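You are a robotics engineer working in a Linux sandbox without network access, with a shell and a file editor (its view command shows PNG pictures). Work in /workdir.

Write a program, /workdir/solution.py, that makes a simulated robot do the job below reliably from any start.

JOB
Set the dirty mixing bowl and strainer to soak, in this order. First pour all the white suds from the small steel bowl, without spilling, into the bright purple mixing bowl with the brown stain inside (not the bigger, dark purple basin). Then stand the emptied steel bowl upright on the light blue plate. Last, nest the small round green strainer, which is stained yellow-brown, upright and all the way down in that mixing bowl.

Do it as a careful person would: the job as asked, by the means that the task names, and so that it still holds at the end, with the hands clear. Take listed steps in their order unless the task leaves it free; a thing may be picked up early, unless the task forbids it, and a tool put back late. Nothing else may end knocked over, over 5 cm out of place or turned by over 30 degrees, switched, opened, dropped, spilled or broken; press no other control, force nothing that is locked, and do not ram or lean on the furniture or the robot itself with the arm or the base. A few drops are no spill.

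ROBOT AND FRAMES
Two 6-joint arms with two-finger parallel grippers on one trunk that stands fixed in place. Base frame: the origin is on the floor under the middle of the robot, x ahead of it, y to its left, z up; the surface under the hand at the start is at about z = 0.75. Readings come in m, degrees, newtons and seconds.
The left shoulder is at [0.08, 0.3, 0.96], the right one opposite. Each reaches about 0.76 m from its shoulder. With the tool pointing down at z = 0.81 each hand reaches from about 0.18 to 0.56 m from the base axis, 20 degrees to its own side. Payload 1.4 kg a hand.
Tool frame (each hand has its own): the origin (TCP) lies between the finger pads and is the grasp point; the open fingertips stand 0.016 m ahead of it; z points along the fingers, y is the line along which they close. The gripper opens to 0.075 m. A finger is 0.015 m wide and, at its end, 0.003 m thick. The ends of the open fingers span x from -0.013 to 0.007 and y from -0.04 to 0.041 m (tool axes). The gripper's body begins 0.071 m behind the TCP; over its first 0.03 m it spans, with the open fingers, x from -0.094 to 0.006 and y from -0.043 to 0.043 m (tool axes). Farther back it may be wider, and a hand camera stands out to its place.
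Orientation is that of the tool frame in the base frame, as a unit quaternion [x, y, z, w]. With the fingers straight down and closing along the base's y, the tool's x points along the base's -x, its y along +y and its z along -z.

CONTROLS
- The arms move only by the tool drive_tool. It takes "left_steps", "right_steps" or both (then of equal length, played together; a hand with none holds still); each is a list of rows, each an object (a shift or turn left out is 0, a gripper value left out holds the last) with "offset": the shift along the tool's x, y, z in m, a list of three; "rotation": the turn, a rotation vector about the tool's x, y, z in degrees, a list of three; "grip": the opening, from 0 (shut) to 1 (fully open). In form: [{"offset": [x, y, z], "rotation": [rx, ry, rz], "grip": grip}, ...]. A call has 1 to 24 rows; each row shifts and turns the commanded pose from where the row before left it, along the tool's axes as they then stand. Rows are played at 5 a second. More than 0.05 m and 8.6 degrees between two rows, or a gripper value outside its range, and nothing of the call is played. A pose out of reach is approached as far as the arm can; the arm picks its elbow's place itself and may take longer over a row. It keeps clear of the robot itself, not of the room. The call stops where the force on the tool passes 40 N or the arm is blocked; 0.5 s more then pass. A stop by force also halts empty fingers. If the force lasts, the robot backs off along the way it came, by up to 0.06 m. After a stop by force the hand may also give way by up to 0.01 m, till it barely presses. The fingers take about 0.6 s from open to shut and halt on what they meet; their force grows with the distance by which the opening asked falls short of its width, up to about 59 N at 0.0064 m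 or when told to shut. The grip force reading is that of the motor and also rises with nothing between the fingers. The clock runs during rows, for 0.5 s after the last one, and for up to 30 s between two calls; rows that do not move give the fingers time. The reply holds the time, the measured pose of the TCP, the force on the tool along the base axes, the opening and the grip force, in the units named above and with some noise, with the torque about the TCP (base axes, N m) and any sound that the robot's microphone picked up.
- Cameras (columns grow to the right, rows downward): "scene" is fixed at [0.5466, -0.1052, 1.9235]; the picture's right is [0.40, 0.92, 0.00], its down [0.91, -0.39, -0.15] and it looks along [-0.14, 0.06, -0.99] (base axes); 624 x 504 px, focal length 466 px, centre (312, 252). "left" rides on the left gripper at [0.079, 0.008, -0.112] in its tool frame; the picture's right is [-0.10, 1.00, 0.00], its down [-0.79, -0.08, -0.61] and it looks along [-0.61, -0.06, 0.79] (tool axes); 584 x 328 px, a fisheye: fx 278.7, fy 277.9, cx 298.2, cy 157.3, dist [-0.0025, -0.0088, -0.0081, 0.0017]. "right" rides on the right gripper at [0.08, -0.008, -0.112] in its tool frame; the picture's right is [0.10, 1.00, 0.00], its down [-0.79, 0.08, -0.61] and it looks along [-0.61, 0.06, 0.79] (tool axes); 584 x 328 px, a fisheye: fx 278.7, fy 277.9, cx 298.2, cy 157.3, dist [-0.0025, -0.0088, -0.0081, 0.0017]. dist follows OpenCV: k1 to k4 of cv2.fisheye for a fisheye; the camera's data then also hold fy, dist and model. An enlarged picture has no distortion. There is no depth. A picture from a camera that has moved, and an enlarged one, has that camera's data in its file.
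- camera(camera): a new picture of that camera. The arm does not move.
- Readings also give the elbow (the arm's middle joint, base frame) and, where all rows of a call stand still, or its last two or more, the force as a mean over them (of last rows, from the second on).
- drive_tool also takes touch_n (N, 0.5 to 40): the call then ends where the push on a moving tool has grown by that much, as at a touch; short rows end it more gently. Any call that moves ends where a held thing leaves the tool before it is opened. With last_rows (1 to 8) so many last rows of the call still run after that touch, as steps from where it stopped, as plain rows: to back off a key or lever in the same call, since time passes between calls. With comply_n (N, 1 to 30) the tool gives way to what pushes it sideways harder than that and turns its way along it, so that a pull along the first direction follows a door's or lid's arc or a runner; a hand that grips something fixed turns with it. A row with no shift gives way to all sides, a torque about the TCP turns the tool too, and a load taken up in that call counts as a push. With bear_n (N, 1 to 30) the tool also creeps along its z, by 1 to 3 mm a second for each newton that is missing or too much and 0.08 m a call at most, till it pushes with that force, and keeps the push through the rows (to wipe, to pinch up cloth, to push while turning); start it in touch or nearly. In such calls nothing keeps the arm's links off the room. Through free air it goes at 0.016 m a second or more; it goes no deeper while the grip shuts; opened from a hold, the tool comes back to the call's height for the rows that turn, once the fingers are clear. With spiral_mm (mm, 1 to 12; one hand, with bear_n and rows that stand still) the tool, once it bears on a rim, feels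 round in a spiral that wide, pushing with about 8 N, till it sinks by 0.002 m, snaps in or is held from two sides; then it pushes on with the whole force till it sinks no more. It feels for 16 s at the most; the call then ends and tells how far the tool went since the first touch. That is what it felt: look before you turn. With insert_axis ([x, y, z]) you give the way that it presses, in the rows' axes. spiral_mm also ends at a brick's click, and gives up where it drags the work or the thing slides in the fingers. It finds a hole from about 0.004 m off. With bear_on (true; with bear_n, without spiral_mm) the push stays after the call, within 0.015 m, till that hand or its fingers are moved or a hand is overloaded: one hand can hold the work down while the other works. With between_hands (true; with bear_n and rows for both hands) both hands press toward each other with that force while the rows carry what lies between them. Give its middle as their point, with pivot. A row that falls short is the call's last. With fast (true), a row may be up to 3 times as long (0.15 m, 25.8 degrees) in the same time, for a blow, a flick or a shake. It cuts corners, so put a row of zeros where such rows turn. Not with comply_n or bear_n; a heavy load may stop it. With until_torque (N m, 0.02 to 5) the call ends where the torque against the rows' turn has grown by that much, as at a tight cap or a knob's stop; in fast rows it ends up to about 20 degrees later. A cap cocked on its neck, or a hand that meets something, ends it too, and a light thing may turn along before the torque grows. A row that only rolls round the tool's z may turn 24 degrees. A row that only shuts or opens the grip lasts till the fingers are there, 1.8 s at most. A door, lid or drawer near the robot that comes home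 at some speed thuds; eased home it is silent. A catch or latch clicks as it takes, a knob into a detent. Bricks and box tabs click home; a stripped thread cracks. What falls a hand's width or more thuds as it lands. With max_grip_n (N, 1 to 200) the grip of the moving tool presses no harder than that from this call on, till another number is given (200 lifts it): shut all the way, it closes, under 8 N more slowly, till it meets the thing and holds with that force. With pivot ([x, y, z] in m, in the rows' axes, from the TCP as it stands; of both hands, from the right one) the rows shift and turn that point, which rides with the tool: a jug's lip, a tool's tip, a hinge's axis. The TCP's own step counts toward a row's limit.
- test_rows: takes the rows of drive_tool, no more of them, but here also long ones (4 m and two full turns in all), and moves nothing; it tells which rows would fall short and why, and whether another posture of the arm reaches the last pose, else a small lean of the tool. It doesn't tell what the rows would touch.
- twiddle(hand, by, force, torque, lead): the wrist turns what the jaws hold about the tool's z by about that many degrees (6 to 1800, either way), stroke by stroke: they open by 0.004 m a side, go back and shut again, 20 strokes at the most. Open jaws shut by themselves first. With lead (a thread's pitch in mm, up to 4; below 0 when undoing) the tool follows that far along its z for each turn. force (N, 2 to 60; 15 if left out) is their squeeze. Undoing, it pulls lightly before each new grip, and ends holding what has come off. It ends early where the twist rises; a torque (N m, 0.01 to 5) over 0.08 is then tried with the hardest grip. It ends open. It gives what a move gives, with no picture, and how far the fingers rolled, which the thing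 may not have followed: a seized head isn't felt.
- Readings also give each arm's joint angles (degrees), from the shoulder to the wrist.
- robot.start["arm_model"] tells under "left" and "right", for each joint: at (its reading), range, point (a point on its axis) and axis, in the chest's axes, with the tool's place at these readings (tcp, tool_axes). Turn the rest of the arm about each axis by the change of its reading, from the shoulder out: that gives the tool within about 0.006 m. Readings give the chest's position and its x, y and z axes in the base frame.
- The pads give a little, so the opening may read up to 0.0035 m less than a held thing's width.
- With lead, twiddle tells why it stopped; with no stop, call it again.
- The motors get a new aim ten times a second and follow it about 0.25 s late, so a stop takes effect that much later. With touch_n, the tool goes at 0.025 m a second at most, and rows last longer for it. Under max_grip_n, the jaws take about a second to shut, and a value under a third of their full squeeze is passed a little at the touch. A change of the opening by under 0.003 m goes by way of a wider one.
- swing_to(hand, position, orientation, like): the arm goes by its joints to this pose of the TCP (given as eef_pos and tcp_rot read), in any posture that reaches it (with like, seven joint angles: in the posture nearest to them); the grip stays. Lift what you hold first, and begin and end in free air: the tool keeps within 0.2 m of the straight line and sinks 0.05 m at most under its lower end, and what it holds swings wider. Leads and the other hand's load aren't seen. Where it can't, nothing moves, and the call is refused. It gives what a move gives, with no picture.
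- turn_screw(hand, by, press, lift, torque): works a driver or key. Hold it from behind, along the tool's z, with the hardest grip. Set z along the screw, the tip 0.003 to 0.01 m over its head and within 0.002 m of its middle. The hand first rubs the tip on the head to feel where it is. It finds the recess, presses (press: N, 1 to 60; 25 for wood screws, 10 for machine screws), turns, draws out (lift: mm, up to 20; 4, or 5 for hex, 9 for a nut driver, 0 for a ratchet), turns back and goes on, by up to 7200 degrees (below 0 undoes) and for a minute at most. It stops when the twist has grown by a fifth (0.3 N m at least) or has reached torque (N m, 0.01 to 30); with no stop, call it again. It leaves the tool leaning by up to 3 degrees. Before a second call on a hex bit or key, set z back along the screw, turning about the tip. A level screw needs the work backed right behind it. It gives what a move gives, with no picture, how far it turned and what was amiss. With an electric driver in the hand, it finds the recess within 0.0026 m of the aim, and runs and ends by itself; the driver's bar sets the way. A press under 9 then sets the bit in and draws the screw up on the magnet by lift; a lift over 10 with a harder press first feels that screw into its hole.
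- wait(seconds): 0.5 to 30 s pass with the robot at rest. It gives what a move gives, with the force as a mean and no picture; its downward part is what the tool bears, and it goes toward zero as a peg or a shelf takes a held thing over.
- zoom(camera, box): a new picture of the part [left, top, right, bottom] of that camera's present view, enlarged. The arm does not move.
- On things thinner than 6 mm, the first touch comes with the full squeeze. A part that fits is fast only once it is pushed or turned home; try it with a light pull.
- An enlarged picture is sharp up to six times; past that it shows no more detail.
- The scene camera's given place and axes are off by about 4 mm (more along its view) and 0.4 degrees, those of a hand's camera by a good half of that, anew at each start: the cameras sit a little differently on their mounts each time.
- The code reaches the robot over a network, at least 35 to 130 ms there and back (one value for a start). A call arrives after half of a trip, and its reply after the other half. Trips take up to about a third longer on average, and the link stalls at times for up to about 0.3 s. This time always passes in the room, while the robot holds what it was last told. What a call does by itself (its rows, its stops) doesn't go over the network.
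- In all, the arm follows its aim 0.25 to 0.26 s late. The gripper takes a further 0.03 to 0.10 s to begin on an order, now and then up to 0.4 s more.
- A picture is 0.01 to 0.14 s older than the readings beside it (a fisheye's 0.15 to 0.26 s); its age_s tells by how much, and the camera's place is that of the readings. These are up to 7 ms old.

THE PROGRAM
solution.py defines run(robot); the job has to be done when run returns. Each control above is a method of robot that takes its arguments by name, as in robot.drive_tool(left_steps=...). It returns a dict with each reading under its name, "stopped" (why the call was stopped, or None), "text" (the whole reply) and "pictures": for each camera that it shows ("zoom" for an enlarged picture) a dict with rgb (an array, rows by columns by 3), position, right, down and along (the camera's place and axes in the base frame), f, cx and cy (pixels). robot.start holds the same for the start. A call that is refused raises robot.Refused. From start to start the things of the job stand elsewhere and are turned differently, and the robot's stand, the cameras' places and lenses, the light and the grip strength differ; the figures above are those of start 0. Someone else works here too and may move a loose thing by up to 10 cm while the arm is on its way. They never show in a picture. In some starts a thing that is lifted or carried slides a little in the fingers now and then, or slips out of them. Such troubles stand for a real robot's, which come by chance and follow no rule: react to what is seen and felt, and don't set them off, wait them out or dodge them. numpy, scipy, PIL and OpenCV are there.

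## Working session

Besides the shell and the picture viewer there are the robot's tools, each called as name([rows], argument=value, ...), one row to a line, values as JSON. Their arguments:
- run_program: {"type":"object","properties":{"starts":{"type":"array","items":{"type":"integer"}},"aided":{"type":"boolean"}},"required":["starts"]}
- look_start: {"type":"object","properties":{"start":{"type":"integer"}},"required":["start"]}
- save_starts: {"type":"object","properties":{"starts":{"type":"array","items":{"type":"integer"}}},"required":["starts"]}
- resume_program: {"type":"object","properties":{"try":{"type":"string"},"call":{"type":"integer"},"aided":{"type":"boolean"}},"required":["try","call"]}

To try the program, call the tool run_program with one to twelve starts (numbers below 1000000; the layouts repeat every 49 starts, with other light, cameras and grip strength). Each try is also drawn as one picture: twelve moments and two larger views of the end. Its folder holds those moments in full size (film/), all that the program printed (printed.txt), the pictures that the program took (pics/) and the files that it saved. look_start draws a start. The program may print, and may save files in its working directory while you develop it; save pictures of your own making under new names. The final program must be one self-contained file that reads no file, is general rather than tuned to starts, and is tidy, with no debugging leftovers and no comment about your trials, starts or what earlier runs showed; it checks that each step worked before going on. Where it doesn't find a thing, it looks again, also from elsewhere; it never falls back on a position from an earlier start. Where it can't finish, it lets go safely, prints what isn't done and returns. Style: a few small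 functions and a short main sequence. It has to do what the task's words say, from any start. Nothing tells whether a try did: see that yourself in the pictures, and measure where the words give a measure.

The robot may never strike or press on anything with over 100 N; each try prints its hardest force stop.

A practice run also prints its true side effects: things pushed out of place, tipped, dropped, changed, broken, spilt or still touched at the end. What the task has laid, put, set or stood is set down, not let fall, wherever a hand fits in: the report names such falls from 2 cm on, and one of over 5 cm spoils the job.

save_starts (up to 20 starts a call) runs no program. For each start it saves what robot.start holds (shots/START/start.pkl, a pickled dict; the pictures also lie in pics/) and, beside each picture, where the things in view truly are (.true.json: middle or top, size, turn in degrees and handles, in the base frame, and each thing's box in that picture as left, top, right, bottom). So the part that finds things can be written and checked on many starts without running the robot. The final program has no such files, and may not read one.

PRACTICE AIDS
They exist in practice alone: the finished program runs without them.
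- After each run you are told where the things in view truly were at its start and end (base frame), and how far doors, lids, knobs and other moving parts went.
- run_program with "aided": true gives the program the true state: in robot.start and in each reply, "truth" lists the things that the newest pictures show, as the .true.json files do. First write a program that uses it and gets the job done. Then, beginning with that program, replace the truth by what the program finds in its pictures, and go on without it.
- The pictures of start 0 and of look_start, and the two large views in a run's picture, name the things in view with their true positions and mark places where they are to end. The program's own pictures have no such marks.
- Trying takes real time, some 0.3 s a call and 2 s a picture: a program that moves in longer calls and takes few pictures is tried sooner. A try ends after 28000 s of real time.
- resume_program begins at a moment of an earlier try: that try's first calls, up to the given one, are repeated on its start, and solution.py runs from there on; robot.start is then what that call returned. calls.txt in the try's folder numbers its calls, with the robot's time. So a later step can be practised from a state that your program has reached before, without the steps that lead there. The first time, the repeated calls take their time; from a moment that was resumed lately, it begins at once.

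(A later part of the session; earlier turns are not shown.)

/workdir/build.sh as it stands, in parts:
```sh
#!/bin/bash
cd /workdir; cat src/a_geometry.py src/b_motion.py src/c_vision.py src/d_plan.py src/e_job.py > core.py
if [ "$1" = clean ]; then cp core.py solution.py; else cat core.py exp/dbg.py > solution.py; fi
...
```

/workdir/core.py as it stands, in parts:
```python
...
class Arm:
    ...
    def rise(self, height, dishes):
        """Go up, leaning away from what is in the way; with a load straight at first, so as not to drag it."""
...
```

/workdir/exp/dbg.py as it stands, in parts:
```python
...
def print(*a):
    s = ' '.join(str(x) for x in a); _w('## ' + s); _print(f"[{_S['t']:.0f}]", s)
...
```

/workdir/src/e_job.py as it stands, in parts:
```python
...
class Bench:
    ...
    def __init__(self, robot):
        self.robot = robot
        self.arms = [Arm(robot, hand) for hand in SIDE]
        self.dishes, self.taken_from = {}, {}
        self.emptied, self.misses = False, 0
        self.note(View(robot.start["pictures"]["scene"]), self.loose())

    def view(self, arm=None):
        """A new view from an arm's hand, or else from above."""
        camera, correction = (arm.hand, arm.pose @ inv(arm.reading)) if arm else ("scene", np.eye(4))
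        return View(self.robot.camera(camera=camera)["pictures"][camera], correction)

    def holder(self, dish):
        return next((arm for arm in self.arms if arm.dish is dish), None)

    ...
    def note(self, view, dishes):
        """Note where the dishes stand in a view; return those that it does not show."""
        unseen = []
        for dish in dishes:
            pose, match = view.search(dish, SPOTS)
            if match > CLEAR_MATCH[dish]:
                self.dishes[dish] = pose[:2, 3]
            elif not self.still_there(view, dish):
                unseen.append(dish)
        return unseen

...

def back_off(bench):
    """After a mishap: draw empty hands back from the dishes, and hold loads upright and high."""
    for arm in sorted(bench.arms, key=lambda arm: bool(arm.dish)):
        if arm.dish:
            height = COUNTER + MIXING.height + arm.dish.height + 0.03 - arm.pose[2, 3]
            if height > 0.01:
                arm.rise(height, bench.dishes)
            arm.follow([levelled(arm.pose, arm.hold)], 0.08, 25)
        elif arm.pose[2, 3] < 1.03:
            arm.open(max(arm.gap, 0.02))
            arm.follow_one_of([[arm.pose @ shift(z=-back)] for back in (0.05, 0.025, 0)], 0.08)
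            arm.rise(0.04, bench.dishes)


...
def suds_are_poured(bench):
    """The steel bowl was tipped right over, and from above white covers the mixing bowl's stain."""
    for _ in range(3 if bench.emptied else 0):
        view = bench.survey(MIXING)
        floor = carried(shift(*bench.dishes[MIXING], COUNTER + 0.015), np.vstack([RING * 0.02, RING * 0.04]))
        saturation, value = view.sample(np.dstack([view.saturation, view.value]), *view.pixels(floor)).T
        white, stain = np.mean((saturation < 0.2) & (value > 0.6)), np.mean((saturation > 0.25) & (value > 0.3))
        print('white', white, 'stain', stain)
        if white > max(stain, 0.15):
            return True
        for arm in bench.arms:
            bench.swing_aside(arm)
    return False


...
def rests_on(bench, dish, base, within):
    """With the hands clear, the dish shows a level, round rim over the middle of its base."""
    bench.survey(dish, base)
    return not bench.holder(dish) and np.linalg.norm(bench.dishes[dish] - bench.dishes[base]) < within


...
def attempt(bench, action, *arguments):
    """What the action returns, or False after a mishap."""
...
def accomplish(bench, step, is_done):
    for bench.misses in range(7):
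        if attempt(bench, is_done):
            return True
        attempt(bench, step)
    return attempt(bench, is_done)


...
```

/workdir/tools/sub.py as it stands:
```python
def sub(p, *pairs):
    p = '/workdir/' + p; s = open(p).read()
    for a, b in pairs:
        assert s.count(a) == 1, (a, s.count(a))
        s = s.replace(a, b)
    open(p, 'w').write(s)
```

```bash
cd /workdir && cat src/a_geometry.py src/b_motion.py
```

```text
"""Pour the suds into the mixing bowl, stand the steel bowl on the plate, nest the strainer.

Poses are 4 x 4 matrices in the base frame, often stacked in arrays. A dish's frame lies in the
middle of its rim with z up; a "hold" is the pose of the tool in the frame of the dish it pinches.
"""
from collections import namedtuple
from functools import lru_cache

import cv2
import numpy as np
from scipy.optimize import least_squares
from scipy.spatial.transform import Rotation, Slerp

Dish = namedtuple("Dish", "name radius foot height lean")
STEEL = Dish("steel bowl", 0.052, 0.038, 0.047, 17)
MIXING = Dish("mixing bowl", 0.107, 0.058, 0.097, 24)
PLATE = Dish("plate", 0.116, 0.068, 0.031, 55)
STRAINER = Dish("strainer", 0.088, 0.053, 0.084, 22)

COUNTER = 0.75
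OPENING = 0.045
SIDE = {"left": 1, "right": -1}
X, Y, Z = range(3)
RING = np.array([(np.cos(a), np.sin(a), 0) for a in np.radians(np.arange(0, 360, 6))])
inv = np.linalg.inv


# ---------------------------------------------------------------- the arm's geometry

UPPER_ARM, FOREARM, FOREARM_CRANK = 0.264, 0.2522, 13.76
HOME = np.array([0, 27, 93, 60, 0, 0])  # the posture in which the fingertips' place reads true
JOINT_LOW = np.array([-140, -88, 14, -88, -80, -118])
JOINT_HIGH = np.array([140, 118, 175, 88, 80, 118])
BEAM_MIDDLE, BEAM_HALF = np.array([0.06, 0, 0.86]), np.array([0.12, 0.42, 0.035])


def shift(x=0.0, y=0.0, z=0.0):
    offset = np.stack(np.broadcast_arrays(x, y, z), -1)
    pose = np.tile(np.eye(4), offset.shape[:-1] + (1, 1))
    pose[..., :3, 3] = offset
    return pose


def turn(axis, degrees):
    angle, i, j = np.radians(degrees), (axis + 1) % 3, (axis + 2) % 3
    pose = np.tile(np.eye(4), np.shape(angle) + (1, 1))
    pose[..., i, i] = pose[..., j, j] = np.cos(angle)
    pose[..., j, i], pose[..., i, j] = np.sin(angle), -np.sin(angle)
    return pose


def carried(pose, points):
    """The points (n x 3), given in the frames `pose`, in the outer frame."""
    return points @ np.swapaxes(pose[..., :3, :3], -1, -2) + pose[..., None, :3, 3]


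def hand_balls(gap):
    """Balls (x, y, z, radius in the tool frame) that cover the fingers, gripper and camera."""
    finger = [(0, .002, .011, .006), (-.006, .005, -.004, .009), (-.008, .008, -.024, .013),
              (-.035, .008, -.038, .012), (-.002, .016, -.045, .014), (0, .026, -.061, .014),
              (-.035, .026, -.062, .014), (-.07, .026, -.063, .014)]
    body = [(x, y, -.085, .024) for x in (-.015, -.075) for y in (-.03, .03)]
    body += [(-.044, 0, -.12, .036), (-.044, 0, -.17, .048), (.04, 0, -.122, .012), (.087, 0, -.122, .025)]
    return np.array([(x, s * (y + gap / 2), z, r) for s in (1, -1) for x, y, z, r in finger] + body)


def dish_balls(dish):
    """Points on the rim, the wall and the foot of a dish, as balls in its frame."""
    return np.array([(r * x, r * y, z, 0) for x, y, _ in RING[::5]
                     for r, z in ((dish.radius, 0), ((dish.radius + dish.foot) / 2, -dish.height / 2),
                                  (dish.foot, -dish.height))])


def clearance(pose, balls, dishes, counter=True):
    """Least distance of the balls, riding on the poses, from the beam, dishes and counter."""
    points = carried(pose, balls[:, :3])
    outside = np.abs(points - BEAM_MIDDLE) - BEAM_HALF
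    distance = np.linalg.norm(np.maximum(outside, 0), axis=-1) + np.minimum(outside.max(-1), 0)
    height = points[..., 2] - COUNTER
    if counter:
        distance = np.minimum(distance, height)
    for dish, place in dishes.items():
        out = np.hypot(points[..., 0] - place[0], points[..., 1] - place[1]) - dish.foot
        flare = dish.radius - dish.foot
        along = np.clip((out * flare + height * dish.height) / (flare**2 + dish.height**2), 0, 1)
        distance = np.minimum(distance, np.hypot(out - along * flare, height - along * dish.height))
    return (distance - balls[:, 3]).min(-1)


class Linkage:
    """An arm's joints, of which the wrist's three may truly be some degrees off their readings."""

    def __init__(self, hand, wrist_errors=(0, 0, 0)):
        self.hand, self.errors = hand, np.r_[0, 0, 0, wrist_errors]
        self.shoulder = shift(0.06, 0.3 * SIDE[hand], 0.96)
        self.wrist_to_tool = shift(0.1663, 0, -0.044) @ turn(Y, 90)
        self.shoulder[:3, 3] += (self.tool_pose(HOME - self.errors) - self.tool_pose(HOME))[:3, 3]

    def tool_pose(self, joints):
        swivel, lift, elbow, pitch, yaw, roll = np.moveaxis(joints + self.errors, -1, 0)
        return (self.shoulder @ turn(Z, swivel) @ shift(0.02) @ turn(Y, lift) @ shift(z=UPPER_ARM)
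                @ turn(Y, elbow - 90) @ shift(0.245, 0, 0.06) @ turn(Y, pitch) @ shift(0.074)
                @ turn(Z, yaw) @ turn(X, roll) @ self.wrist_to_tool)

    def joints_for(self, pose):
        """Joint readings for tool poses, and how many metres of reach are to spare."""
        wrist = inv(self.shoulder) @ pose @ inv(self.wrist_to_tool)
        swivel = np.degrees(np.arctan2(wrist[..., 1, 3], wrist[..., 0, 3]))
        wrist = turn(Z, -swivel) @ wrist
        slope = np.arctan2(-wrist[..., 2, 0], wrist[..., 0, 0])
        yaw = np.arcsin(np.clip(wrist[..., 1, 0], -1, 1))
        roll = np.arctan2(-wrist[..., 1, 2], wrist[..., 1, 1])
        out = wrist[..., 0, 3] - 0.02 - 0.074 * np.cos(slope)
        up = wrist[..., 2, 3] + 0.074 * np.sin(slope)
        span = np.hypot(out, up)
        bend = np.arccos(np.clip((span**2 - UPPER_ARM**2 - FOREARM**2) / (2 * UPPER_ARM * FOREARM), -1, 1))
        lift = np.arctan2(out, up) - np.arctan2(FOREARM * np.sin(bend), UPPER_ARM + FOREARM * np.cos(bend))
        lift, elbow = np.degrees(lift), np.degrees(bend) + FOREARM_CRANK
        pitch = np.degrees(slope) - lift - elbow + 90
        joints = np.stack([swivel, lift, elbow, pitch, np.degrees(yaw), np.degrees(roll)], -1)
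        return joints - self.errors, UPPER_ARM + FOREARM - span

    def spare_reach(self, pose):
        return self.joints_for(pose)[1]

    def same_joints(self, other, pose):
        """This linkage's tool poses at the joint readings that give the other one these poses."""
        joints = other.joints_for(pose)[0]
        return self.tool_pose(joints) @ inv(other.tool_pose(joints)) @ pose

    def arm_room(self, pose, reach=0.02):
        """How far poses are from the arm's limits and from itself: 0 at a limit, 1 with ample room."""
        joints, spare = self.joints_for(pose)
        to_limit = np.minimum(joints - JOINT_LOW, JOINT_HIGH - joints).min(-1)
        upper_arm = self.shoulder @ turn(Z, joints[..., 0]) @ shift(0.02) @ turn(Y, joints[..., 1])
        balls = hand_balls(OPENING)[[0, 7, 8, 15, -1]]
        points = carried(inv(upper_arm) @ pose, balls[:, :3])
        points[..., 2] -= np.clip(points[..., 2], 0, UPPER_ARM)
        to_upper_arm = (np.linalg.norm(points, axis=-1) - balls[:, 3]).min(-1) - 0.045
        return np.minimum.reduce([np.where(spare > 0, to_limit / 12, 0), spare / reach, to_upper_arm / 0.02])

    def room(self, pose, dishes, reach=0.02):
        """Like arm_room, but the hand behind its fingertips must also keep clear of things."""
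        balls = hand_balls(OPENING)
        return np.minimum(self.arm_room(pose, reach), clearance(pose, balls[balls[:, 2] < -0.03], dishes) / 0.022)


# ---------------------------------------------------------------- moving the arms

class Mishap(Exception):
    """A step did not go as it should."""


def apart(a, b):
    """Distance (m) and angle (degrees) between poses."""
    step = inv(a) @ b
    cosine = (np.trace(step[..., :3, :3], axis1=-2, axis2=-1) - 1) / 2
    return np.linalg.norm(step[..., :3, 3], axis=-1), np.degrees(np.arccos(np.clip(cosine, -1, 1)))


def paced(path, speed, spin):
    """Poses, one for each row, that ease along a path at up to `speed` m/s or `spin` degrees/s."""
    length, angle = apart(path[:-1], path[1:])
    effort = np.r_[0, np.cumsum(5 * np.maximum(length / speed, angle / spin) + 1e-6)]
    time = np.linspace(0, 1, int(1.4 * effort[-1]) + 3)
    eased = np.clip(time - 0.4 * np.sin(2 * np.pi * time) / (2 * np.pi), 0, 1) * effort[-1]
    poses = shift(*(np.interp(eased, effort, path[:, axis, 3]) for axis in range(3)))
    poses[:, :3, :3] = Slerp(effort, Rotation.from_matrix(path[:, :3, :3]))(eased).as_matrix()
    return poses


def levelled(poses, hold):
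    """The tool poses, turned just enough to keep the held dish upright."""
    up = (poses @ inv(hold))[..., :3, 2].reshape(-1, 3)
    righting = Rotation.from_quat(np.c_[up[:, 1], -up[:, 0], 0 * up[:, 0], 1 + up[:, 2]]).as_matrix()
    poses = poses.copy()
    poses[..., :3, :3] = righting.reshape(poses.shape[:-2] + (3, 3)) @ poses[..., :3, :3]
    return poses


class Arm:
    """One arm, with the dish that it holds and how."""

    def __init__(self, robot, hand):
        self.robot, self.hand = robot, hand
        self.nominal = self.linkage = Linkage(hand)
        self.dish, self.hold = None, None
        self.sightings, self.offset = [], np.eye(4)
        self.read(robot.start)

    def read(self, reply):
        self.reading = shift(*reply[f"{self.hand}_eef_pos"])
        self.reading[:3, :3] = Rotation.from_quat(reply[f"{self.hand}_tcp_rot"]).as_matrix()
        self.pose = self.linkage.same_joints(self.nominal, self.reading)
        self.gap = reply[f"{self.hand}_finger_gap"]

    def calibrate(self, seen, known):
        """Learn the wrist's errors and the arm's offset from a standing dish; return its pose as now seen."""
        from_hand = inv(self.pose) @ seen
        self.sightings.append((self.reading, from_hand, known))
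        readings, all_from_hand, all_known = map(np.array, zip(*self.sightings))

        def misfit(errors):
            off = Linkage(self.hand, errors).same_joints(self.nominal, readings) @ all_from_hand - all_known
            return np.r_[errors / 5, np.degrees(off[:, :2, 2]).ravel(), off[:, 2, 3] / 0.004]

        self.linkage = Linkage(self.hand, least_squares(misfit, np.zeros(3), loss="soft_l1").x)
        self.pose = self.linkage.same_joints(self.nominal, self.reading)
        self.offset = shift(*(self.pose @ from_hand - known)[:3, 3])
        return self.pose @ from_hand

    def rows_through(self, poses):
        readings = self.nominal.same_joints(self.linkage, poses)
        return [{"offset": step[:3, 3].tolist(),
                 "rotation": Rotation.from_matrix(step[:3, :3]).as_rotvec(degrees=True).tolist()}
                for step in inv(readings[:-1]) @ readings[1:]]

    def dish_pose(self):
        return self.pose @ inv(self.hold)

    def drive(self, rows):
        reply = self.robot.drive_tool(**{f"{self.hand}_steps": rows})
        self.read(reply)
        if self.dish and self.gap < 0.0007:
            name, self.dish = self.dish.name, None
            raise Mishap(f"the {name} is not in the {self.hand} hand")
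        if reply["stopped"]:
            raise Mishap(f"the {self.hand} arm was stopped: {reply['stopped']}")

    def open(self, gap):
        self.dish = None
        self.drive([{"grip": min(gap / 0.075, 1)}, {}])

    def shut(self, dish, hold):
        self.dish, self.hold = dish, hold
        self.drive([{"grip": 0}, {}])

    def follow(self, path, speed=0.2, spin=40):
        poses = paced(np.array([self.pose, *path]), speed, spin)
        for first in range(0, len(poses) - 1, 23):
            part = poses[first:first + 24]
            self.drive(self.rows_through(part) + [{}])
            distance, angle = apart(self.pose, part[-1])
            if distance > 0.04 or angle > 15:
                raise Mishap(f"the {self.hand} arm fell short of its way")

    def move(self, goal, speed=0.06, tries=3):
        """Go straight to a pose, slowly near full stretch, and make up for what the soft joints fall short."""
        speed = min(speed, 0.01 + 0.5 * max(self.linkage.spare_reach(goal), 0))
        for _ in range(tries):
            self.follow([goal], speed)
            distance, angle = apart(self.pose, goal)
            if distance < 0.0025 and angle < 2:
                break

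    def reaches(self, path):
        poses = np.array([self.pose, *path])
        poses = poses[np.linspace(0, len(path), min(len(poses), 25)).round().astype(int)]
        reply = self.robot.test_rows(**{f"{self.hand}_steps": self.rows_through(poses)})
        return "fall short" not in reply["text"]

    def follow_one_of(self, paths, *pace):
        """Follow the first of the paths that the robot allows."""
        self.follow(next((path for path in paths if self.reaches(path)), paths[0]), *pace)

    def room_along(self, paths, dishes, counter=True, reach=0.02):
        """How much room the arm, the hand and its load have at each pose of the paths."""
        balls = hand_balls(self.gap)
        if self.dish:
            load = dish_balls(self.dish)
            balls = np.vstack([balls, np.c_[carried(inv(self.hold), load[:, :3]), load[:, 3]]])
        return np.minimum(self.linkage.arm_room(paths, reach), clearance(paths, balls, dishes, counter) / 0.025)

    def routes(self, goal, dishes, level=False):
        """Paths by the joints to a pose, more or less arched to clear the dishes: the roomiest first."""
        start, end = self.linkage.joints_for(np.array([self.pose, goal]))[0]
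        part = np.linspace(0, 1, 41)[:, None]
        arch = np.sin(np.pi * part) ** 0.7 * [0, -1, 0, 0, 0, 0]
        paths = self.linkage.tool_pose([start + part * (end - start) + k * arch for k in (0, 4, 8, 14, 22, 32)])
        if level:
            paths[:, :-1] = levelled(paths[:, :-1], self.hold)
        free = self.room_along(paths, dishes)
        score = np.minimum(free[:, 2:-2], 1).min(-1) + np.minimum(free, 1.5).mean(-1) - 0.02 * np.arange(6)
        return paths[np.argsort(-score)]

    def travel(self, goal, dishes):
        self.follow_one_of(self.routes(goal, dishes))

    def rise(self, height, dishes):
        """Go up, leaning away from what is in the way; with a load straight at first, so as not to drag it."""
        leans = np.array([(0, 0)] + [(r * x, r * y) for r in (0.3, 0.6, 1.5) for x, y, _ in RING[::5]])
        up = np.linspace(0, height, 7)[1:]
        aside = np.maximum(up - 0.017, 0) if self.dish else up
        paths = shift(leans[:, :1] * aside, leans[:, 1:] * aside, up) @ self.pose
        free = np.minimum(self.room_along(paths[:, 2:], dishes, counter=False, reach=0.008), 1)
        score = free.mean(-1) + free.min(-1) - 0.2 * np.hypot(*leans.T)
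        self.follow_one_of(paths[np.argsort(-score)], 0.07)
```

```bash
cd /workdir && cat src/c_vision.py src/d_plan.py; cat tools/fault.sh
```

```text
# ---------------------------------------------------------------- seeing the dishes

HUES = {MIXING: (271, 24, 0.38), PLATE: (199, 12, 0.2), STRAINER: (85, 62, 0.2)}


def ramp(value, low, high):
    return np.clip((value - low) / (high - low), 0, 1)


def blurred(image, sigma):
    return cv2.GaussianBlur(image, (0, 0), sigma)


def slopes(image):
    return [cv2.Sobel(image, cv2.CV_32F, *order, scale=1 / 8) for order in ((1, 0), (0, 1))]


class View:
    """One picture, white-balanced on the counter, in which rims of known size are sought."""

    def __init__(self, picture, correction=np.eye(4)):
        self.camera, self.close_up = picture, picture.get("model") == "fisheye"
        self.place = shift(*picture["position"])
        self.place[:3, :3] = np.transpose([picture["right"], picture["down"], picture["along"]])
        self.place = correction @ self.place
        rgb = picture["rgb"].astype(np.float32) / 255
        value = rgb.max(-1)
        pale = (rgb.min(-1) > 0.7 * value) & (value >= np.percentile(value, 55))
        rgb = blurred(rgb / (np.median(rgb[pale], 0) if pale.any() else 1), 0.7)
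        self.hue, self.saturation, self.value = cv2.split(cv2.cvtColor(rgb, cv2.COLOR_RGB2HSV))
        dx, dy = slopes(np.log(rgb + 0.1))
        energy = (dx * dx + dy * dy).mean(-1) + 0.035**2
        self.lines = np.dstack([(dx * dx - dy * dy).mean(-1), 2 * (dx * dy).mean(-1)]) / energy[..., None]

    @lru_cache(4)
    def colour(self, dish):
        """How much each pixel looks like the dish's plastic, with stains and holes closed."""
        hue, width, saturation = HUES[dish]
        mask = (ramp(width - np.abs(self.hue - hue), 0, 5) * ramp(self.value, 0.1, 0.2)
                * ramp(self.saturation, saturation - 0.08, saturation + 0.08))
        patch = cv2.getStructuringElement(cv2.MORPH_ELLIPSE, (25, 25) if self.close_up else (15, 15))
        return cv2.morphologyEx(mask, cv2.MORPH_CLOSE, patch)

    def pixels(self, points):
        camera = self.camera
        x, y, z = np.moveaxis((points - self.place[:3, 3]) @ self.place[:3, :3], -1, 0)
        scale = 1 / np.maximum(z, 1e-3)
        if self.close_up:
            off_axis = np.hypot(x, y) + 1e-9
            angle = np.minimum(np.arctan2(off_axis, z), 1.5)
            scale = angle * np.polyval([*camera["dist"][::-1], 1], angle**2) / off_axis
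        return camera["cx"] + camera["f"] * scale * x, camera["cy"] + camera.get("fy", camera["f"]) * scale * y

    def sample(self, image, u, v):
        """The image's values at the pixels, 0 outside of it."""
        padded = cv2.copyMakeBorder(image, 1, 1, 1, 1, cv2.BORDER_CONSTANT)
        return padded[np.clip(v + 1, 0, image.shape[0] + 1).astype(int),
                      np.clip(u + 1, 0, image.shape[1] + 1).astype(int)]

    def rim_match(self, dish, poses, blur, ring=RING):
        """For each pose of a dish, from 0 to about 1, how well the picture shows its rim there."""
        u, v = self.pixels(carried(poses, ring * (dish.radius - 0.0015)))
        nx, ny = np.roll(v, 1, -1) - np.roll(v, -1, -1), np.roll(u, -1, -1) - np.roll(u, 1, -1)
        outward = np.sign((nx * u + ny * v).sum(-1, keepdims=True)) / (np.hypot(nx, ny) + 1e-9)
        nx, ny = nx * outward, ny * outward
        line = self.sample(blurred(self.lines, blur), u, v) * np.sqrt(1 + (blur / 2.2)**2)
        match = line[..., 0] * (nx * nx - ny * ny) + line[..., 1] * 2 * nx * ny
        if dish in HUES:
            u, v = self.pixels(carried(poses, ring * dish.radius))
            step = self.sample(np.dstack(slopes(blurred(self.colour(dish), blur))), u, v)
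            match = 0.3 * match - 0.7 * 2.5 * np.hypot(blur, 0.8) * (step[..., 0] * nx + step[..., 1] * ny)
        sight = self.place[:3, 3] - poses[:, :3, 3]
        openness = (sight * poses[:, :3, 2]).sum(-1) / np.linalg.norm(sight, axis=-1)
        return match.mean(-1) * ramp(openness, -0.05, 0.1)

    def fit(self, dish, guess, pivot, spread):
        """Best pose near a guess, and its match. `spread`: likely shifts (m) and tilts (degrees)."""
        random = np.random.default_rng(0)
        pivot = shift(*carried(inv(guess), pivot[None])[0])

        def posed(errors):
            x, y, z, roll, pitch = (errors * spread).T
            return guess @ pivot @ shift(x, y, z) @ turn(X, roll) @ turn(Y, pitch) @ inv(pivot)

        errors = random.normal(size=(5000, 5)) * 1.2
        for blur, keep in ((6, 60), (4, 40), (3, 30), (2, 20), (1.5, 15), (1.5, 10), (1.5, 6), (1.5, 1)):
            match = self.rim_match(dish, posed(errors), blur)
            best = np.argsort(0.006 * (errors**2).sum(1) - match)[:keep]
            errors, match = errors[best], match[best]
            if keep > 1:
                parents = errors[random.integers(keep, size=(3, 1200))]
                noise = random.normal(size=(1200, 5)) * random.random((1200, 1)) * 0.07 * blur
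                mix = (parents[1] - parents[2]) * random.random((1200, 1)) * (random.random((1200, 1)) < 0.6)
                errors = np.vstack([errors, parents[0] + mix + noise])
        return posed(errors)[0], match[0]

    def search(self, dish, spots):
        """The pose of a dish that stands on the counter near one of the spots, and its match."""
        poses = shift(*spots.T, COUNTER + dish.height)
        match = self.rim_match(dish, poses, 5 if self.close_up else 2, RING[::3])
        best = np.argsort(-match)[:400]
        poses, match = poses[best], match[best]
        if dish is STEEL:
            def around(image, radius):
                return self.sample(image, *self.pixels(carried(poses, RING * radius))).mean(-1)
            match -= around(self.colour(MIXING) + self.colour(STRAINER), 0.065)
            match -= around(ramp(self.saturation, 0.2, 0.4), 0.035) + around(ramp(self.value, 0.45, 0.25), 0.015) / 2
        guess = poses[np.argmax(match)]
        return self.fit(dish, guess, guess[:3, 3], np.array([0.005, 0.005, 0.001, 0.5, 0.5]))


# ---------------------------------------------------------------- choosing holds and poses

YAWS, FINE_YAWS = turn(Z, np.arange(0, 360, 10)), turn(Z, np.arange(0, 360, 3))
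PINCH_DEPTH = {STEEL: 0.015, STRAINER: 0.005}
PINCH_SLANTS = {STEEL: (32, 22, 38), STRAINER: (15, 0, 30)}
POUR_TILTS = np.linspace(0, 100, 21)
HAND_OVER = shift(0.45, 0, 0.97)
AMPLE = 0.8


def without(dishes, *left_out):
    return {dish: place for dish, place in dishes.items() if dish not in left_out}


def standing(dish, place):
    return shift(place[0], place[1], COUNTER + dish.height)


def merit(score):
    """A room score, where room beyond what is ample counts for little."""
    return np.minimum(score, AMPLE) + 0.06 * np.minimum(score, 3)


def holds_for(dish, arm):
    """Ways to pinch a dish's wall, with the fingers slanted along it, and a penalty for each."""
    wall = shift(dish.radius - 0.002) @ turn(Y, 180 + dish.lean) @ shift(z=PINCH_DEPTH[dish])
    holds = [wall @ turn(Z, 90 * side * SIDE[arm.hand]) @ turn(Y, -slant)
             for side in (1, -1) for slant in PINCH_SLANTS[dish]]
    crosswise = 0.25 if dish is STEEL else 0
    return np.array(holds), np.array([0, 0.08, 0.12] * 2) + np.repeat([0, crosswise], 3)


def seat(dish, base):
    """Where a dish rests, in the frame of the one that it goes on or into."""
    return shift(z=0.004 + dish.height - base.height)


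def placings(arm, target, holds, others, hover):
    """Tool poses (holds x yaws) that bring a dish down to a target from `hover` above, and their merits."""
    poses = target @ YAWS @ holds[:, None]
    steps = np.array([poses, poses @ shift(z=-0.05), shift(z=hover) @ poses])
    return poses, merit(arm.linkage.room(steps, others).min(0)) + 0.03 * np.minimum(arm.linkage.arm_room(poses), 3)


def placings_on(arm, dish, base, holds, dishes):
    target = standing(base, dishes[base]) @ seat(dish, base)
    return placings(arm, target, holds, without(dishes, dish, base), base.height + 0.03)


def pours(arm, holds, dishes, tilts):
    """Paths (ways x tilts) that tip the steel bowl about its lip, and their merits (holds x ways)."""
    lips = np.array([180, 150, 210, 120, 240])
    height = MIXING.height + np.interp(tilts, [0, 25, 60, 90], [0.078, 0.06, 0.03, 0.022])
    tipping = shift(-0.008, 0, COUNTER + height) @ turn(Y, tilts) @ shift(-STEEL.radius)
    paths = shift(*dishes[MIXING]) @ YAWS[:, None, None] @ tipping @ turn(Z, lips)[:, None]
    score = arm.linkage.room(paths @ holds[:, None, None, None], without(dishes, STEEL), reach=0.035).min(-1)
    return paths.reshape(-1, len(tilts), 4, 4), (merit(score) - 0.001 * np.abs(lips - 180)).reshape(len(holds), -1)


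def hooking(grasp, hold):
    """The sidestep that puts the upper finger on the rim, so that a flat pinch cannot squeeze the dish out."""
    return shift(y=0.02 * (hold[..., 2, 1] - grasp[..., 2, 1]))


def grasps(arms, dish, dishes, purpose, tips):
    """The best ways to take a standing dish for a purpose: arm, hold, and tool pose in the dish's frame.

    To reach farther, the hand may come in flatter than the wall, by `tips` degrees: shutting then
    tips the dish up. The dish's place is only roughly known as yet, so this takes spare room.
    """
    options = []
    for arm in arms:
        holds, penalty = holds_for(dish, arm)
        flatter = shift(dish.radius) @ turn(Y, tips) @ shift(-dish.radius)
        grasp = FINE_YAWS[:, None] @ flatter @ holds[:, None, None] @ shift(z=0.0001 * tips)
        hooked = grasp @ hooking(grasp, holds[:, None, None])
        steps = standing(dish, dishes[dish]) @ np.array([grasp, grasp @ shift(z=-0.06), hooked])
        free = np.minimum(arm.linkage.room(steps, without(dishes, dish)).min(0),
                          arm.linkage.spare_reach(arm.offset @ steps[0]) / 0.03)
        if free.max() > 0:
            now, later = merit(free - 0.4) - 0.006 * tips, purpose(arm, holds)[:, None, None]
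            score = np.minimum(now, later) + 0.3 * (now + later) - penalty[:, None, None]
            options += [(score[i], arm, holds[i[0]], grasp[i]) for i in zip(*np.nonzero((free > 0) & (later > 0)))]
    return [option[1:] for option in sorted(options, key=lambda option: -option[0])[:100]]


def meeting(giver, taker, dishes):
    """The steel bowl's pose between the hands, and the taker's hold on the opposite wall."""
    holds, penalty = holds_for(STEEL, taker)
    bowls = HAND_OVER @ YAWS
    free = np.minimum(giver.linkage.arm_room(bowls @ giver.hold),
                      taker.linkage.arm_room(bowls @ turn(Z, 180) @ holds[:, None]))
    later = placings_on(taker, STEEL, PLATE, holds, dishes)[1].max(-1)
    score = np.minimum(merit(free), later[:, None]) + 0.05 * free - penalty[:, None]
    which, yaw = np.unravel_index(np.argmax(score), score.shape)
    return bowls[yaw], holds[which]
#!/bin/bash
cd /workdir; (cat core.py exp/dbg.py; sed "s/@F@/$1/" exp/fault.py) > solution.py
```

```bash
cd /workdir && cat exp/fault.py && cat exp/dbg.py && cat tools/rep.py && cat tools/sub.py && awk 'length>120{print FILENAME": "FNR": "length}' src/*.py
```

```text
# ======== fault injection (practice only)
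_FAULTS = @F@
_run1 = run
def run(robot):
    import zlib
    f = _FAULTS[zlib.crc32(robot.start['pictures']['scene']['rgb'].tobytes()) % len(_FAULTS)]
    _print('FAULT', f)
    if f[0] == 'blind':
        s0 = View.search
        def search(self, dish, spots):
            p, m = s0(self, dish, spots)
            return p, (0 if dish.name == f[1] and not self.close_up else m)
        View.search = search
    if f[0] == 'slip':
        c0 = Bench.check_hold; st = {'n': 0}
        def check_hold(self, arm):
            v = c0(self, arm)
            if arm.dish.name == f[1]:
                st['n'] += 1
                if st['n'] == f[2]:
                    robot.drive_tool(**{arm.hand + '_steps': [{'grip': .4}, {}, {}, {}, {'grip': 0}, {}]}); _print('slipped')
            return v
        Bench.check_hold = check_hold
    _run1(robot)


# ======== diagnostics (practice only)
import pickle, sys, traceback
np.set_printoptions(precision=3, suppress=True, linewidth=200)
_N = {'sauce bowl': 'steel', 'mixing bowl': 'mix', 'deep plate': 'plate', 'deep strainer': 'str'}
_LOG = []; _T = {}; _OUT = []; _S = {'t': 0, 'n': 0}
_print = print
def _w(s): _OUT.append(f"{_S['n']:3d} {_S['t']:6.1f} {s}")
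def print(*a):
    s = ' '.join(str(x) for x in a); _w('## ' + s); _print(f"[{_S['t']:.0f}]", s)
def _who():
    f = sys._getframe(2); o = []
    while f:
        n = f.f_code.co_name
        if f.f_code.co_filename == _who.__code__.co_filename and not n.startswith(('_', '<')) and n not in ('run', 'drive', 'follow', 'view', 'attempt', 'accomplish', 'follow_one_of', 'note', 'reaches'): o.append(n)
        f = f.f_back
    return '/'.join(o[::-1])
class _Robot:
    def __init__(s, r): s.r = r; s.start = r.start; s.Refused = r.Refused; s.cmd = {h: Arm(r, h).pose for h in SIDE}
    def __getattr__(s, name):
        def _call(**k):
            r = getattr(s.r, name)(**k); _S['n'] += 1; _S['t'] = r.get('clock', _S['t']); o = ''
            for t in r.get('truth', []):
                if t['name'] in _N:
                    v = (t['centre'], t['tilt'])
                    if _T.get(t['name']) != v: o += f" {_N[t['name']]}={v[0]}/{v[1]}"
                    _T[t['name']] = v
            if name == 'drive_tool':
                h = 'left' if 'left_steps' in k else 'right'
                p = shift(*r[h + '_eef_pos']); p[:3, :3] = Rotation.from_quat(r[h + '_tcp_rot']).as_matrix()
                extra = [l for l in r['text'].split('\n') if not l.startswith(('left_', 'right_', 'chest', 'clock', 'stops so far')) and 'joints allow' not in l]
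                for row in k[h + '_steps']:
                    d = shift(*row.get('offset', (0, 0, 0))); d[:3, :3] = Rotation.from_rotvec(row.get('rotation', (0, 0, 0)), degrees=True).as_matrix(); s.cmd[h] = s.cmd[h] @ d
                if r['stopped']: s.cmd[h] = p.copy()
                o = f" lag={(1000 * (s.cmd[h] - p)[:3, 3]).round().astype(int)}/{Rotation.from_matrix(s.cmd[h][:3, :3] @ p[:3, :3].T).as_rotvec(degrees=True).round().astype(int)}" + o
                _w(f"{_who()} {h[0]} n={len(k[h + '_steps'])} p={p[:3, 3]} q={Linkage(h).joints_for(p)[0].round().astype(int)} g={r[h + '_finger_gap']} F={np.linalg.norm(r[h + '_ft_force']):.0f}{o} {extra or ''}")
                if extra: _print(f"[{_S['t']:.0f}]", _who(), extra)
            elif name == 'test_rows':
                if 'short' in r['text']: _w(f"{_who()} TEST {r['text'][:150]}")
            elif o: _w(f"{_who()} {name}{o}")
            return r
        return _call
_fit = View.fit
def _fit2(self, dish, guess, pivot, spread, *a, **k):
    T, m = _fit(self, dish, guess, pivot, spread, *a, **k)
    who = _who()
    if not hasattr(self, 'idx'): self.idx = len(_LOG); _LOG.append(dict(pic=dict(self.camera, position=self.place[:3, 3], right=self.place[:3, 0], down=self.place[:3, 1], along=self.place[:3, 2]), n=_S['n'], t=_S['t'], who=who, truth=dict(_T), fits=[]))
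    _LOG[self.idx]['fits'].append(dict(dish=dish.name, guess=guess, pivot=pivot, spread=spread, pose=T, match=m, who=who))
    D = inv(guess) @ T; tcp = inv(T) @ np.r_[pivot, 1]
    if 'search' in who: _w(f"    {who} {dish.name} {m:.2f} {T[:2, 3]}")
    else: _w(f"    #{self.idx} {who.split('/')[-1]} {dish.name} {m:.2f} d={(1000 * D[:3, 3]).round()} dn={np.degrees(D[:2, 2]).round()} n={np.degrees(T[:2, 2]).round()} tcp r={1000 * np.hypot(*tcp[:2]):.0f} z={1000 * tcp[2]:.0f}")
    return T, m
View.fit = _fit2
_cal = Arm.calibrate
def _cal2(self, *a):
    r = _cal(self, *a); _w(f"    calibrated {self.hand} {self.linkage.errors[3:].round(1)} n={np.degrees(r[:2, 2]).round(1)} dz={1000 * (r - a[1])[2, 3]:.0f}"); return r
Arm.calibrate = _cal2
_run = run
def run(robot):
    try: _run(_Robot(robot))
    finally:
        pickle.dump(_LOG, open('log.pkl', 'wb')); open('trace.txt', 'w').write('\n'.join(_OUT) + '\n')
"""rep.py batch : one line per run from the trace"""
import sys, glob, re, numpy as np
for run in sorted(glob.glob(f'/workdir/runs/{sys.argv[1]}*'), key=lambda r: (r.split('/')[-1][:3], int(r.split('start')[-1]))):
    try: T = open(run + '/trace.txt').read().split('\n')
    except FileNotFoundError: print(run, 'no trace'); continue
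    z = {'steel': [], 'strai': []}; F = 0
    for l in T:
        m = re.search(r'check_hold (steel|strai).* tcp r=\S+ z=(\S+)', l)
        if m: z[m.group(1)].append(int(m.group(2)))
        m = re.search(r' F=(\d+)', l)
        if m: F = max(F, int(m.group(1)))
    print(run.split('/')[-1], 'F', F, 'z', ' '.join(map(str, z['steel'])), '|', ' '.join(map(str, z['strai'])), 'TEST' * any('TEST' in l for l in T), 'REACH' * any('out of reach' in l for l in T))
def sub(p, *pairs):
    p = '/workdir/' + p; s = open(p).read()
    for a, b in pairs:
        assert s.count(a) == 1, (a, s.count(a))
        s = s.replace(a, b)
    open(p, 'w').write(s)
```

```bash
cd /workdir && cp -r src src_v4 && python3 - <<'E'
import sys; sys.path.insert(0,'tools')
from sub import sub
sub('src/e_job.py',
("        self.emptied, self.misses = False, 0\n", "        self.emptied, self.misses, self.doubt = False, 0, 0\n"),
("""        unseen = []
        for dish in dishes:""", """        unseen, self.doubt = [], 0.03 if view.close_up else 0
        for dish in dishes:"""),
("        print('white', white, 'stain', stain)\n", ""),
("""    return not bench.holder(dish) and np.linalg.norm(bench.dishes[dish] - bench.dishes[base]) < within
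""", """    return not bench.holder(dish) and np.linalg.norm(bench.dishes[dish] - bench.dishes[base]) < within + bench.doubt
"""),
("""    for bench.misses in range(7):
        if attempt""", """    for misses in range(7):
        bench.misses = misses
        if attempt"""),
("""    for arm in bench.arms:
        attempt(bench, lambda bench: arm.rise(0.05, bench.dishes))
""", """    attempt(bench, raise_hands)
"""),
("""def back_off(bench):""", '''def raise_hands(bench):
    for arm in bench.arms:
        arm.rise(0.05, bench.dishes)


def back_off(bench):'''),
)
E
./build.sh && tools/fault.sh "[('blind','strainer'),('blind','mixing bowl')]"; grep -n "rests_on" core.py
```

```text
852 core.py
809:def rests_on(bench, dish, base, within):
817:    ("stand the steel bowl on the plate", stand_on_plate, lambda bench: rests_on(bench, STEEL, PLATE, 0.028)),
818:    ("nest the strainer in the mixing bowl", nest_strainer, lambda bench: rests_on(bench, STRAINER, MIXING, 0.012)),
```

run_program(starts=[0,4,16,21,13], aided=true)

```text
start 0: the program ran to its end; ended at 267 s after 209 calls; force stops 0; side effects: none; picture: runs/030_start0/film.png
truly, at the start (base frame, m): sauce bowl middle [0.506, -0.24, 0.773], turned -48.0 degrees; mixing bowl middle [0.459, -0.01, 0.799], turned 101.0 degrees; deep plate middle [0.387, 0.318, 0.765], turned 80.0 degrees; deep strainer middle [0.726, -0.035, 0.792], turned 109.0 degrees; purple bowl top [0.459, -0.01, 0.754], turned 101.0 degrees; rinsing basin middle [0.425, 0.655, 0.803], turned -90.0 degrees
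truly, at the end (base frame, m): sauce bowl middle [0.383, 0.319, 0.777], turned -51.0 degrees; mixing bowl middle [0.458, -0.008, 0.799], turned 102.0 degrees; deep plate middle [0.387, 0.318, 0.765], turned 80.0 degrees; deep strainer middle [0.458, -0.008, 0.797], turned 66.0 degrees; purple bowl top [0.458, -0.008, 0.754], turned 102.0 degrees
FAULT ('blind', 'strainer')
[267] Done.

start 4: the program ran to its end; ended at 522 s after 387 calls; force stops 0; side effects: purple bowl was pushed out of place; picture: runs/030_start4/film.png
truly, at the start (base frame, m): sauce bowl middle [0.406, -0.268, 0.773], turned -111.0 degrees; mixing bowl middle [0.452, -0.036, 0.799], turned 168.0 degrees; deep plate middle [0.393, 0.319, 0.765], turned -171.0 degrees; deep strainer middle [0.7, 0.0, 0.792], turned -95.0 degrees; purple bowl top [0.452, -0.036, 0.754], turned 168.0 degrees; rinsing basin middle [0.425, 0.655, 0.803], turned -90.0 degrees
truly, at the end (base frame, m): sauce bowl middle [0.388, 0.316, 0.777], turned -173.0 degrees; mixing bowl middle [0.44, -0.026, 0.799], turned 129.0 degrees; deep plate middle [0.393, 0.319, 0.765], turned -171.0 degrees; deep strainer middle [0.44, -0.026, 0.797], turned -176.0 degrees; purple bowl top [0.44, -0.026, 0.754], turned 129.0 degrees
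FAULT ('blind', 'mixing bowl')
[222] Mishap: the hand does not see the mixing bowl where it should be
[262] Mishap: the mixing bowl is not to be seen
[274] Mishap: the hand does not see the mixing bowl where it should be
[314] Mishap: the mixing bowl is not to be seen
[324] Mishap: the hand does not see the mixing bowl where it should be
[365] Mishap: the mixing bowl is not to be seen
[374] Mishap: the hand does not see the mixing bowl where it should be
[415] Mishap: the mixing bowl is not to be seen
[426] Mishap: the hand does not see the mixing bowl where it should be
[461] Mishap: the mixing bowl is not to be seen
[470] Mishap: the hand does not see the mixing bowl where it should be
[505] Mishap: the mixing bowl is not to be seen
[522] Not done: nest the strainer in the mixing bowl

start 16: the program ran to its end; ended at 384 s after 259 calls; force stops 0; side effects: none; picture: runs/030_start16/film.png
truly, at the start (base frame, m): sauce bowl middle [0.438, 0.021, 0.773], turned -45.0 degrees; mixing bowl middle [0.293, 0.254, 0.799], turned -47.0 degrees; deep plate middle [0.058, 0.512, 0.765], turned 179.0 degrees; deep strainer middle [0.503, 0.465, 0.792], turned 146.0 degrees; purple bowl top [0.293, 0.254, 0.754], turned -47.0 degrees; scouring pad middle [0.636, 0.643, 0.761]
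truly, at the end (base frame, m): sauce bowl middle [0.054, 0.516, 0.777], turned 43.0 degrees; mixing bowl middle [0.292, 0.251, 0.799], turned -47.0 degrees; deep plate middle [0.058, 0.512, 0.765], turned 179.0 degrees; deep strainer middle [0.292, 0.252, 0.797], turned 78.0 degrees; purple bowl top [0.292, 0.251, 0.754], turned -47.0 degrees
FAULT ('blind', 'mixing bowl')
[194] Mishap: no hand can get at the strainer
[227] Mishap: no hand can get at the strainer
[260] Mishap: no hand can get at the strainer
[296] Mishap: no hand can get at the strainer
[330] Mishap: no hand can get at the strainer
[356] Mishap: no hand can get at the strainer
[384] Not done: nest the strainer in the mixing bowl

start 21: the program ran to its end; ended at 290 s after 214 calls; force stops 0; side effects: something was spilt; picture: runs/030_start21/film.png
truly, at the start (base frame, m): sauce bowl middle [0.378, -0.295, 0.773], turned -46.0 degrees; mixing bowl middle [0.453, -0.035, 0.799], turned 96.0 degrees; deep plate middle [0.5, 0.25, 0.765], turned -90.0 degrees; deep strainer middle [0.68, 0.08, 0.792], turned -90.0 degrees; purple bowl top [0.453, -0.035, 0.754], turned 96.0 degrees; rinsing basin middle [0.425, 0.655, 0.803], turned -90.0 degrees
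truly, at the end (base frame, m): sauce bowl middle [0.501, 0.259, 0.777], turned -109.0 degrees; mixing bowl middle [0.45, -0.032, 0.799], turned 96.0 degrees; deep plate middle [0.5, 0.25, 0.765], turned -90.0 degrees; deep strainer middle [0.45, -0.032, 0.796], turned -109.0 degrees; purple bowl top [0.45, -0.032, 0.754], turned 96.0 degrees
FAULT ('blind', 'strainer')
[169] Mishap: the hand does not see the strainer where it should be
[290] Done.

start 13: the program ran to its end; ended at 243 s after 183 calls; force stops 0; side effects: none; picture: runs/030_start13/film.png
truly, at the start (base frame, m): sauce bowl middle [0.39, -0.273, 0.773], turned -154.0 degrees; mixing bowl middle [0.443, -0.044, 0.799], turned -3.0 degrees; deep plate middle [0.48, 0.243, 0.765], turned 156.0 degrees; deep strainer middle [0.714, -0.104, 0.792], turned -58.0 degrees; purple bowl top [0.443, -0.044, 0.754], turned -3.0 degrees; rinsing basin middle [0.425, 0.605, 0.803], turned -90.0 degrees
truly, at the end (base frame, m): sauce bowl middle [0.479, 0.248, 0.777], turned -131.0 degrees; mixing bowl middle [0.441, -0.045, 0.799], turned -3.0 degrees; deep plate middle [0.48, 0.243, 0.765], turned 156.0 degrees; deep strainer middle [0.441, -0.045, 0.796], turned -52.0 degrees; purple bowl top [0.441, -0.045, 0.754], turned -3.0 degrees
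FAULT ('blind', 'strainer')
[243] Done.
```

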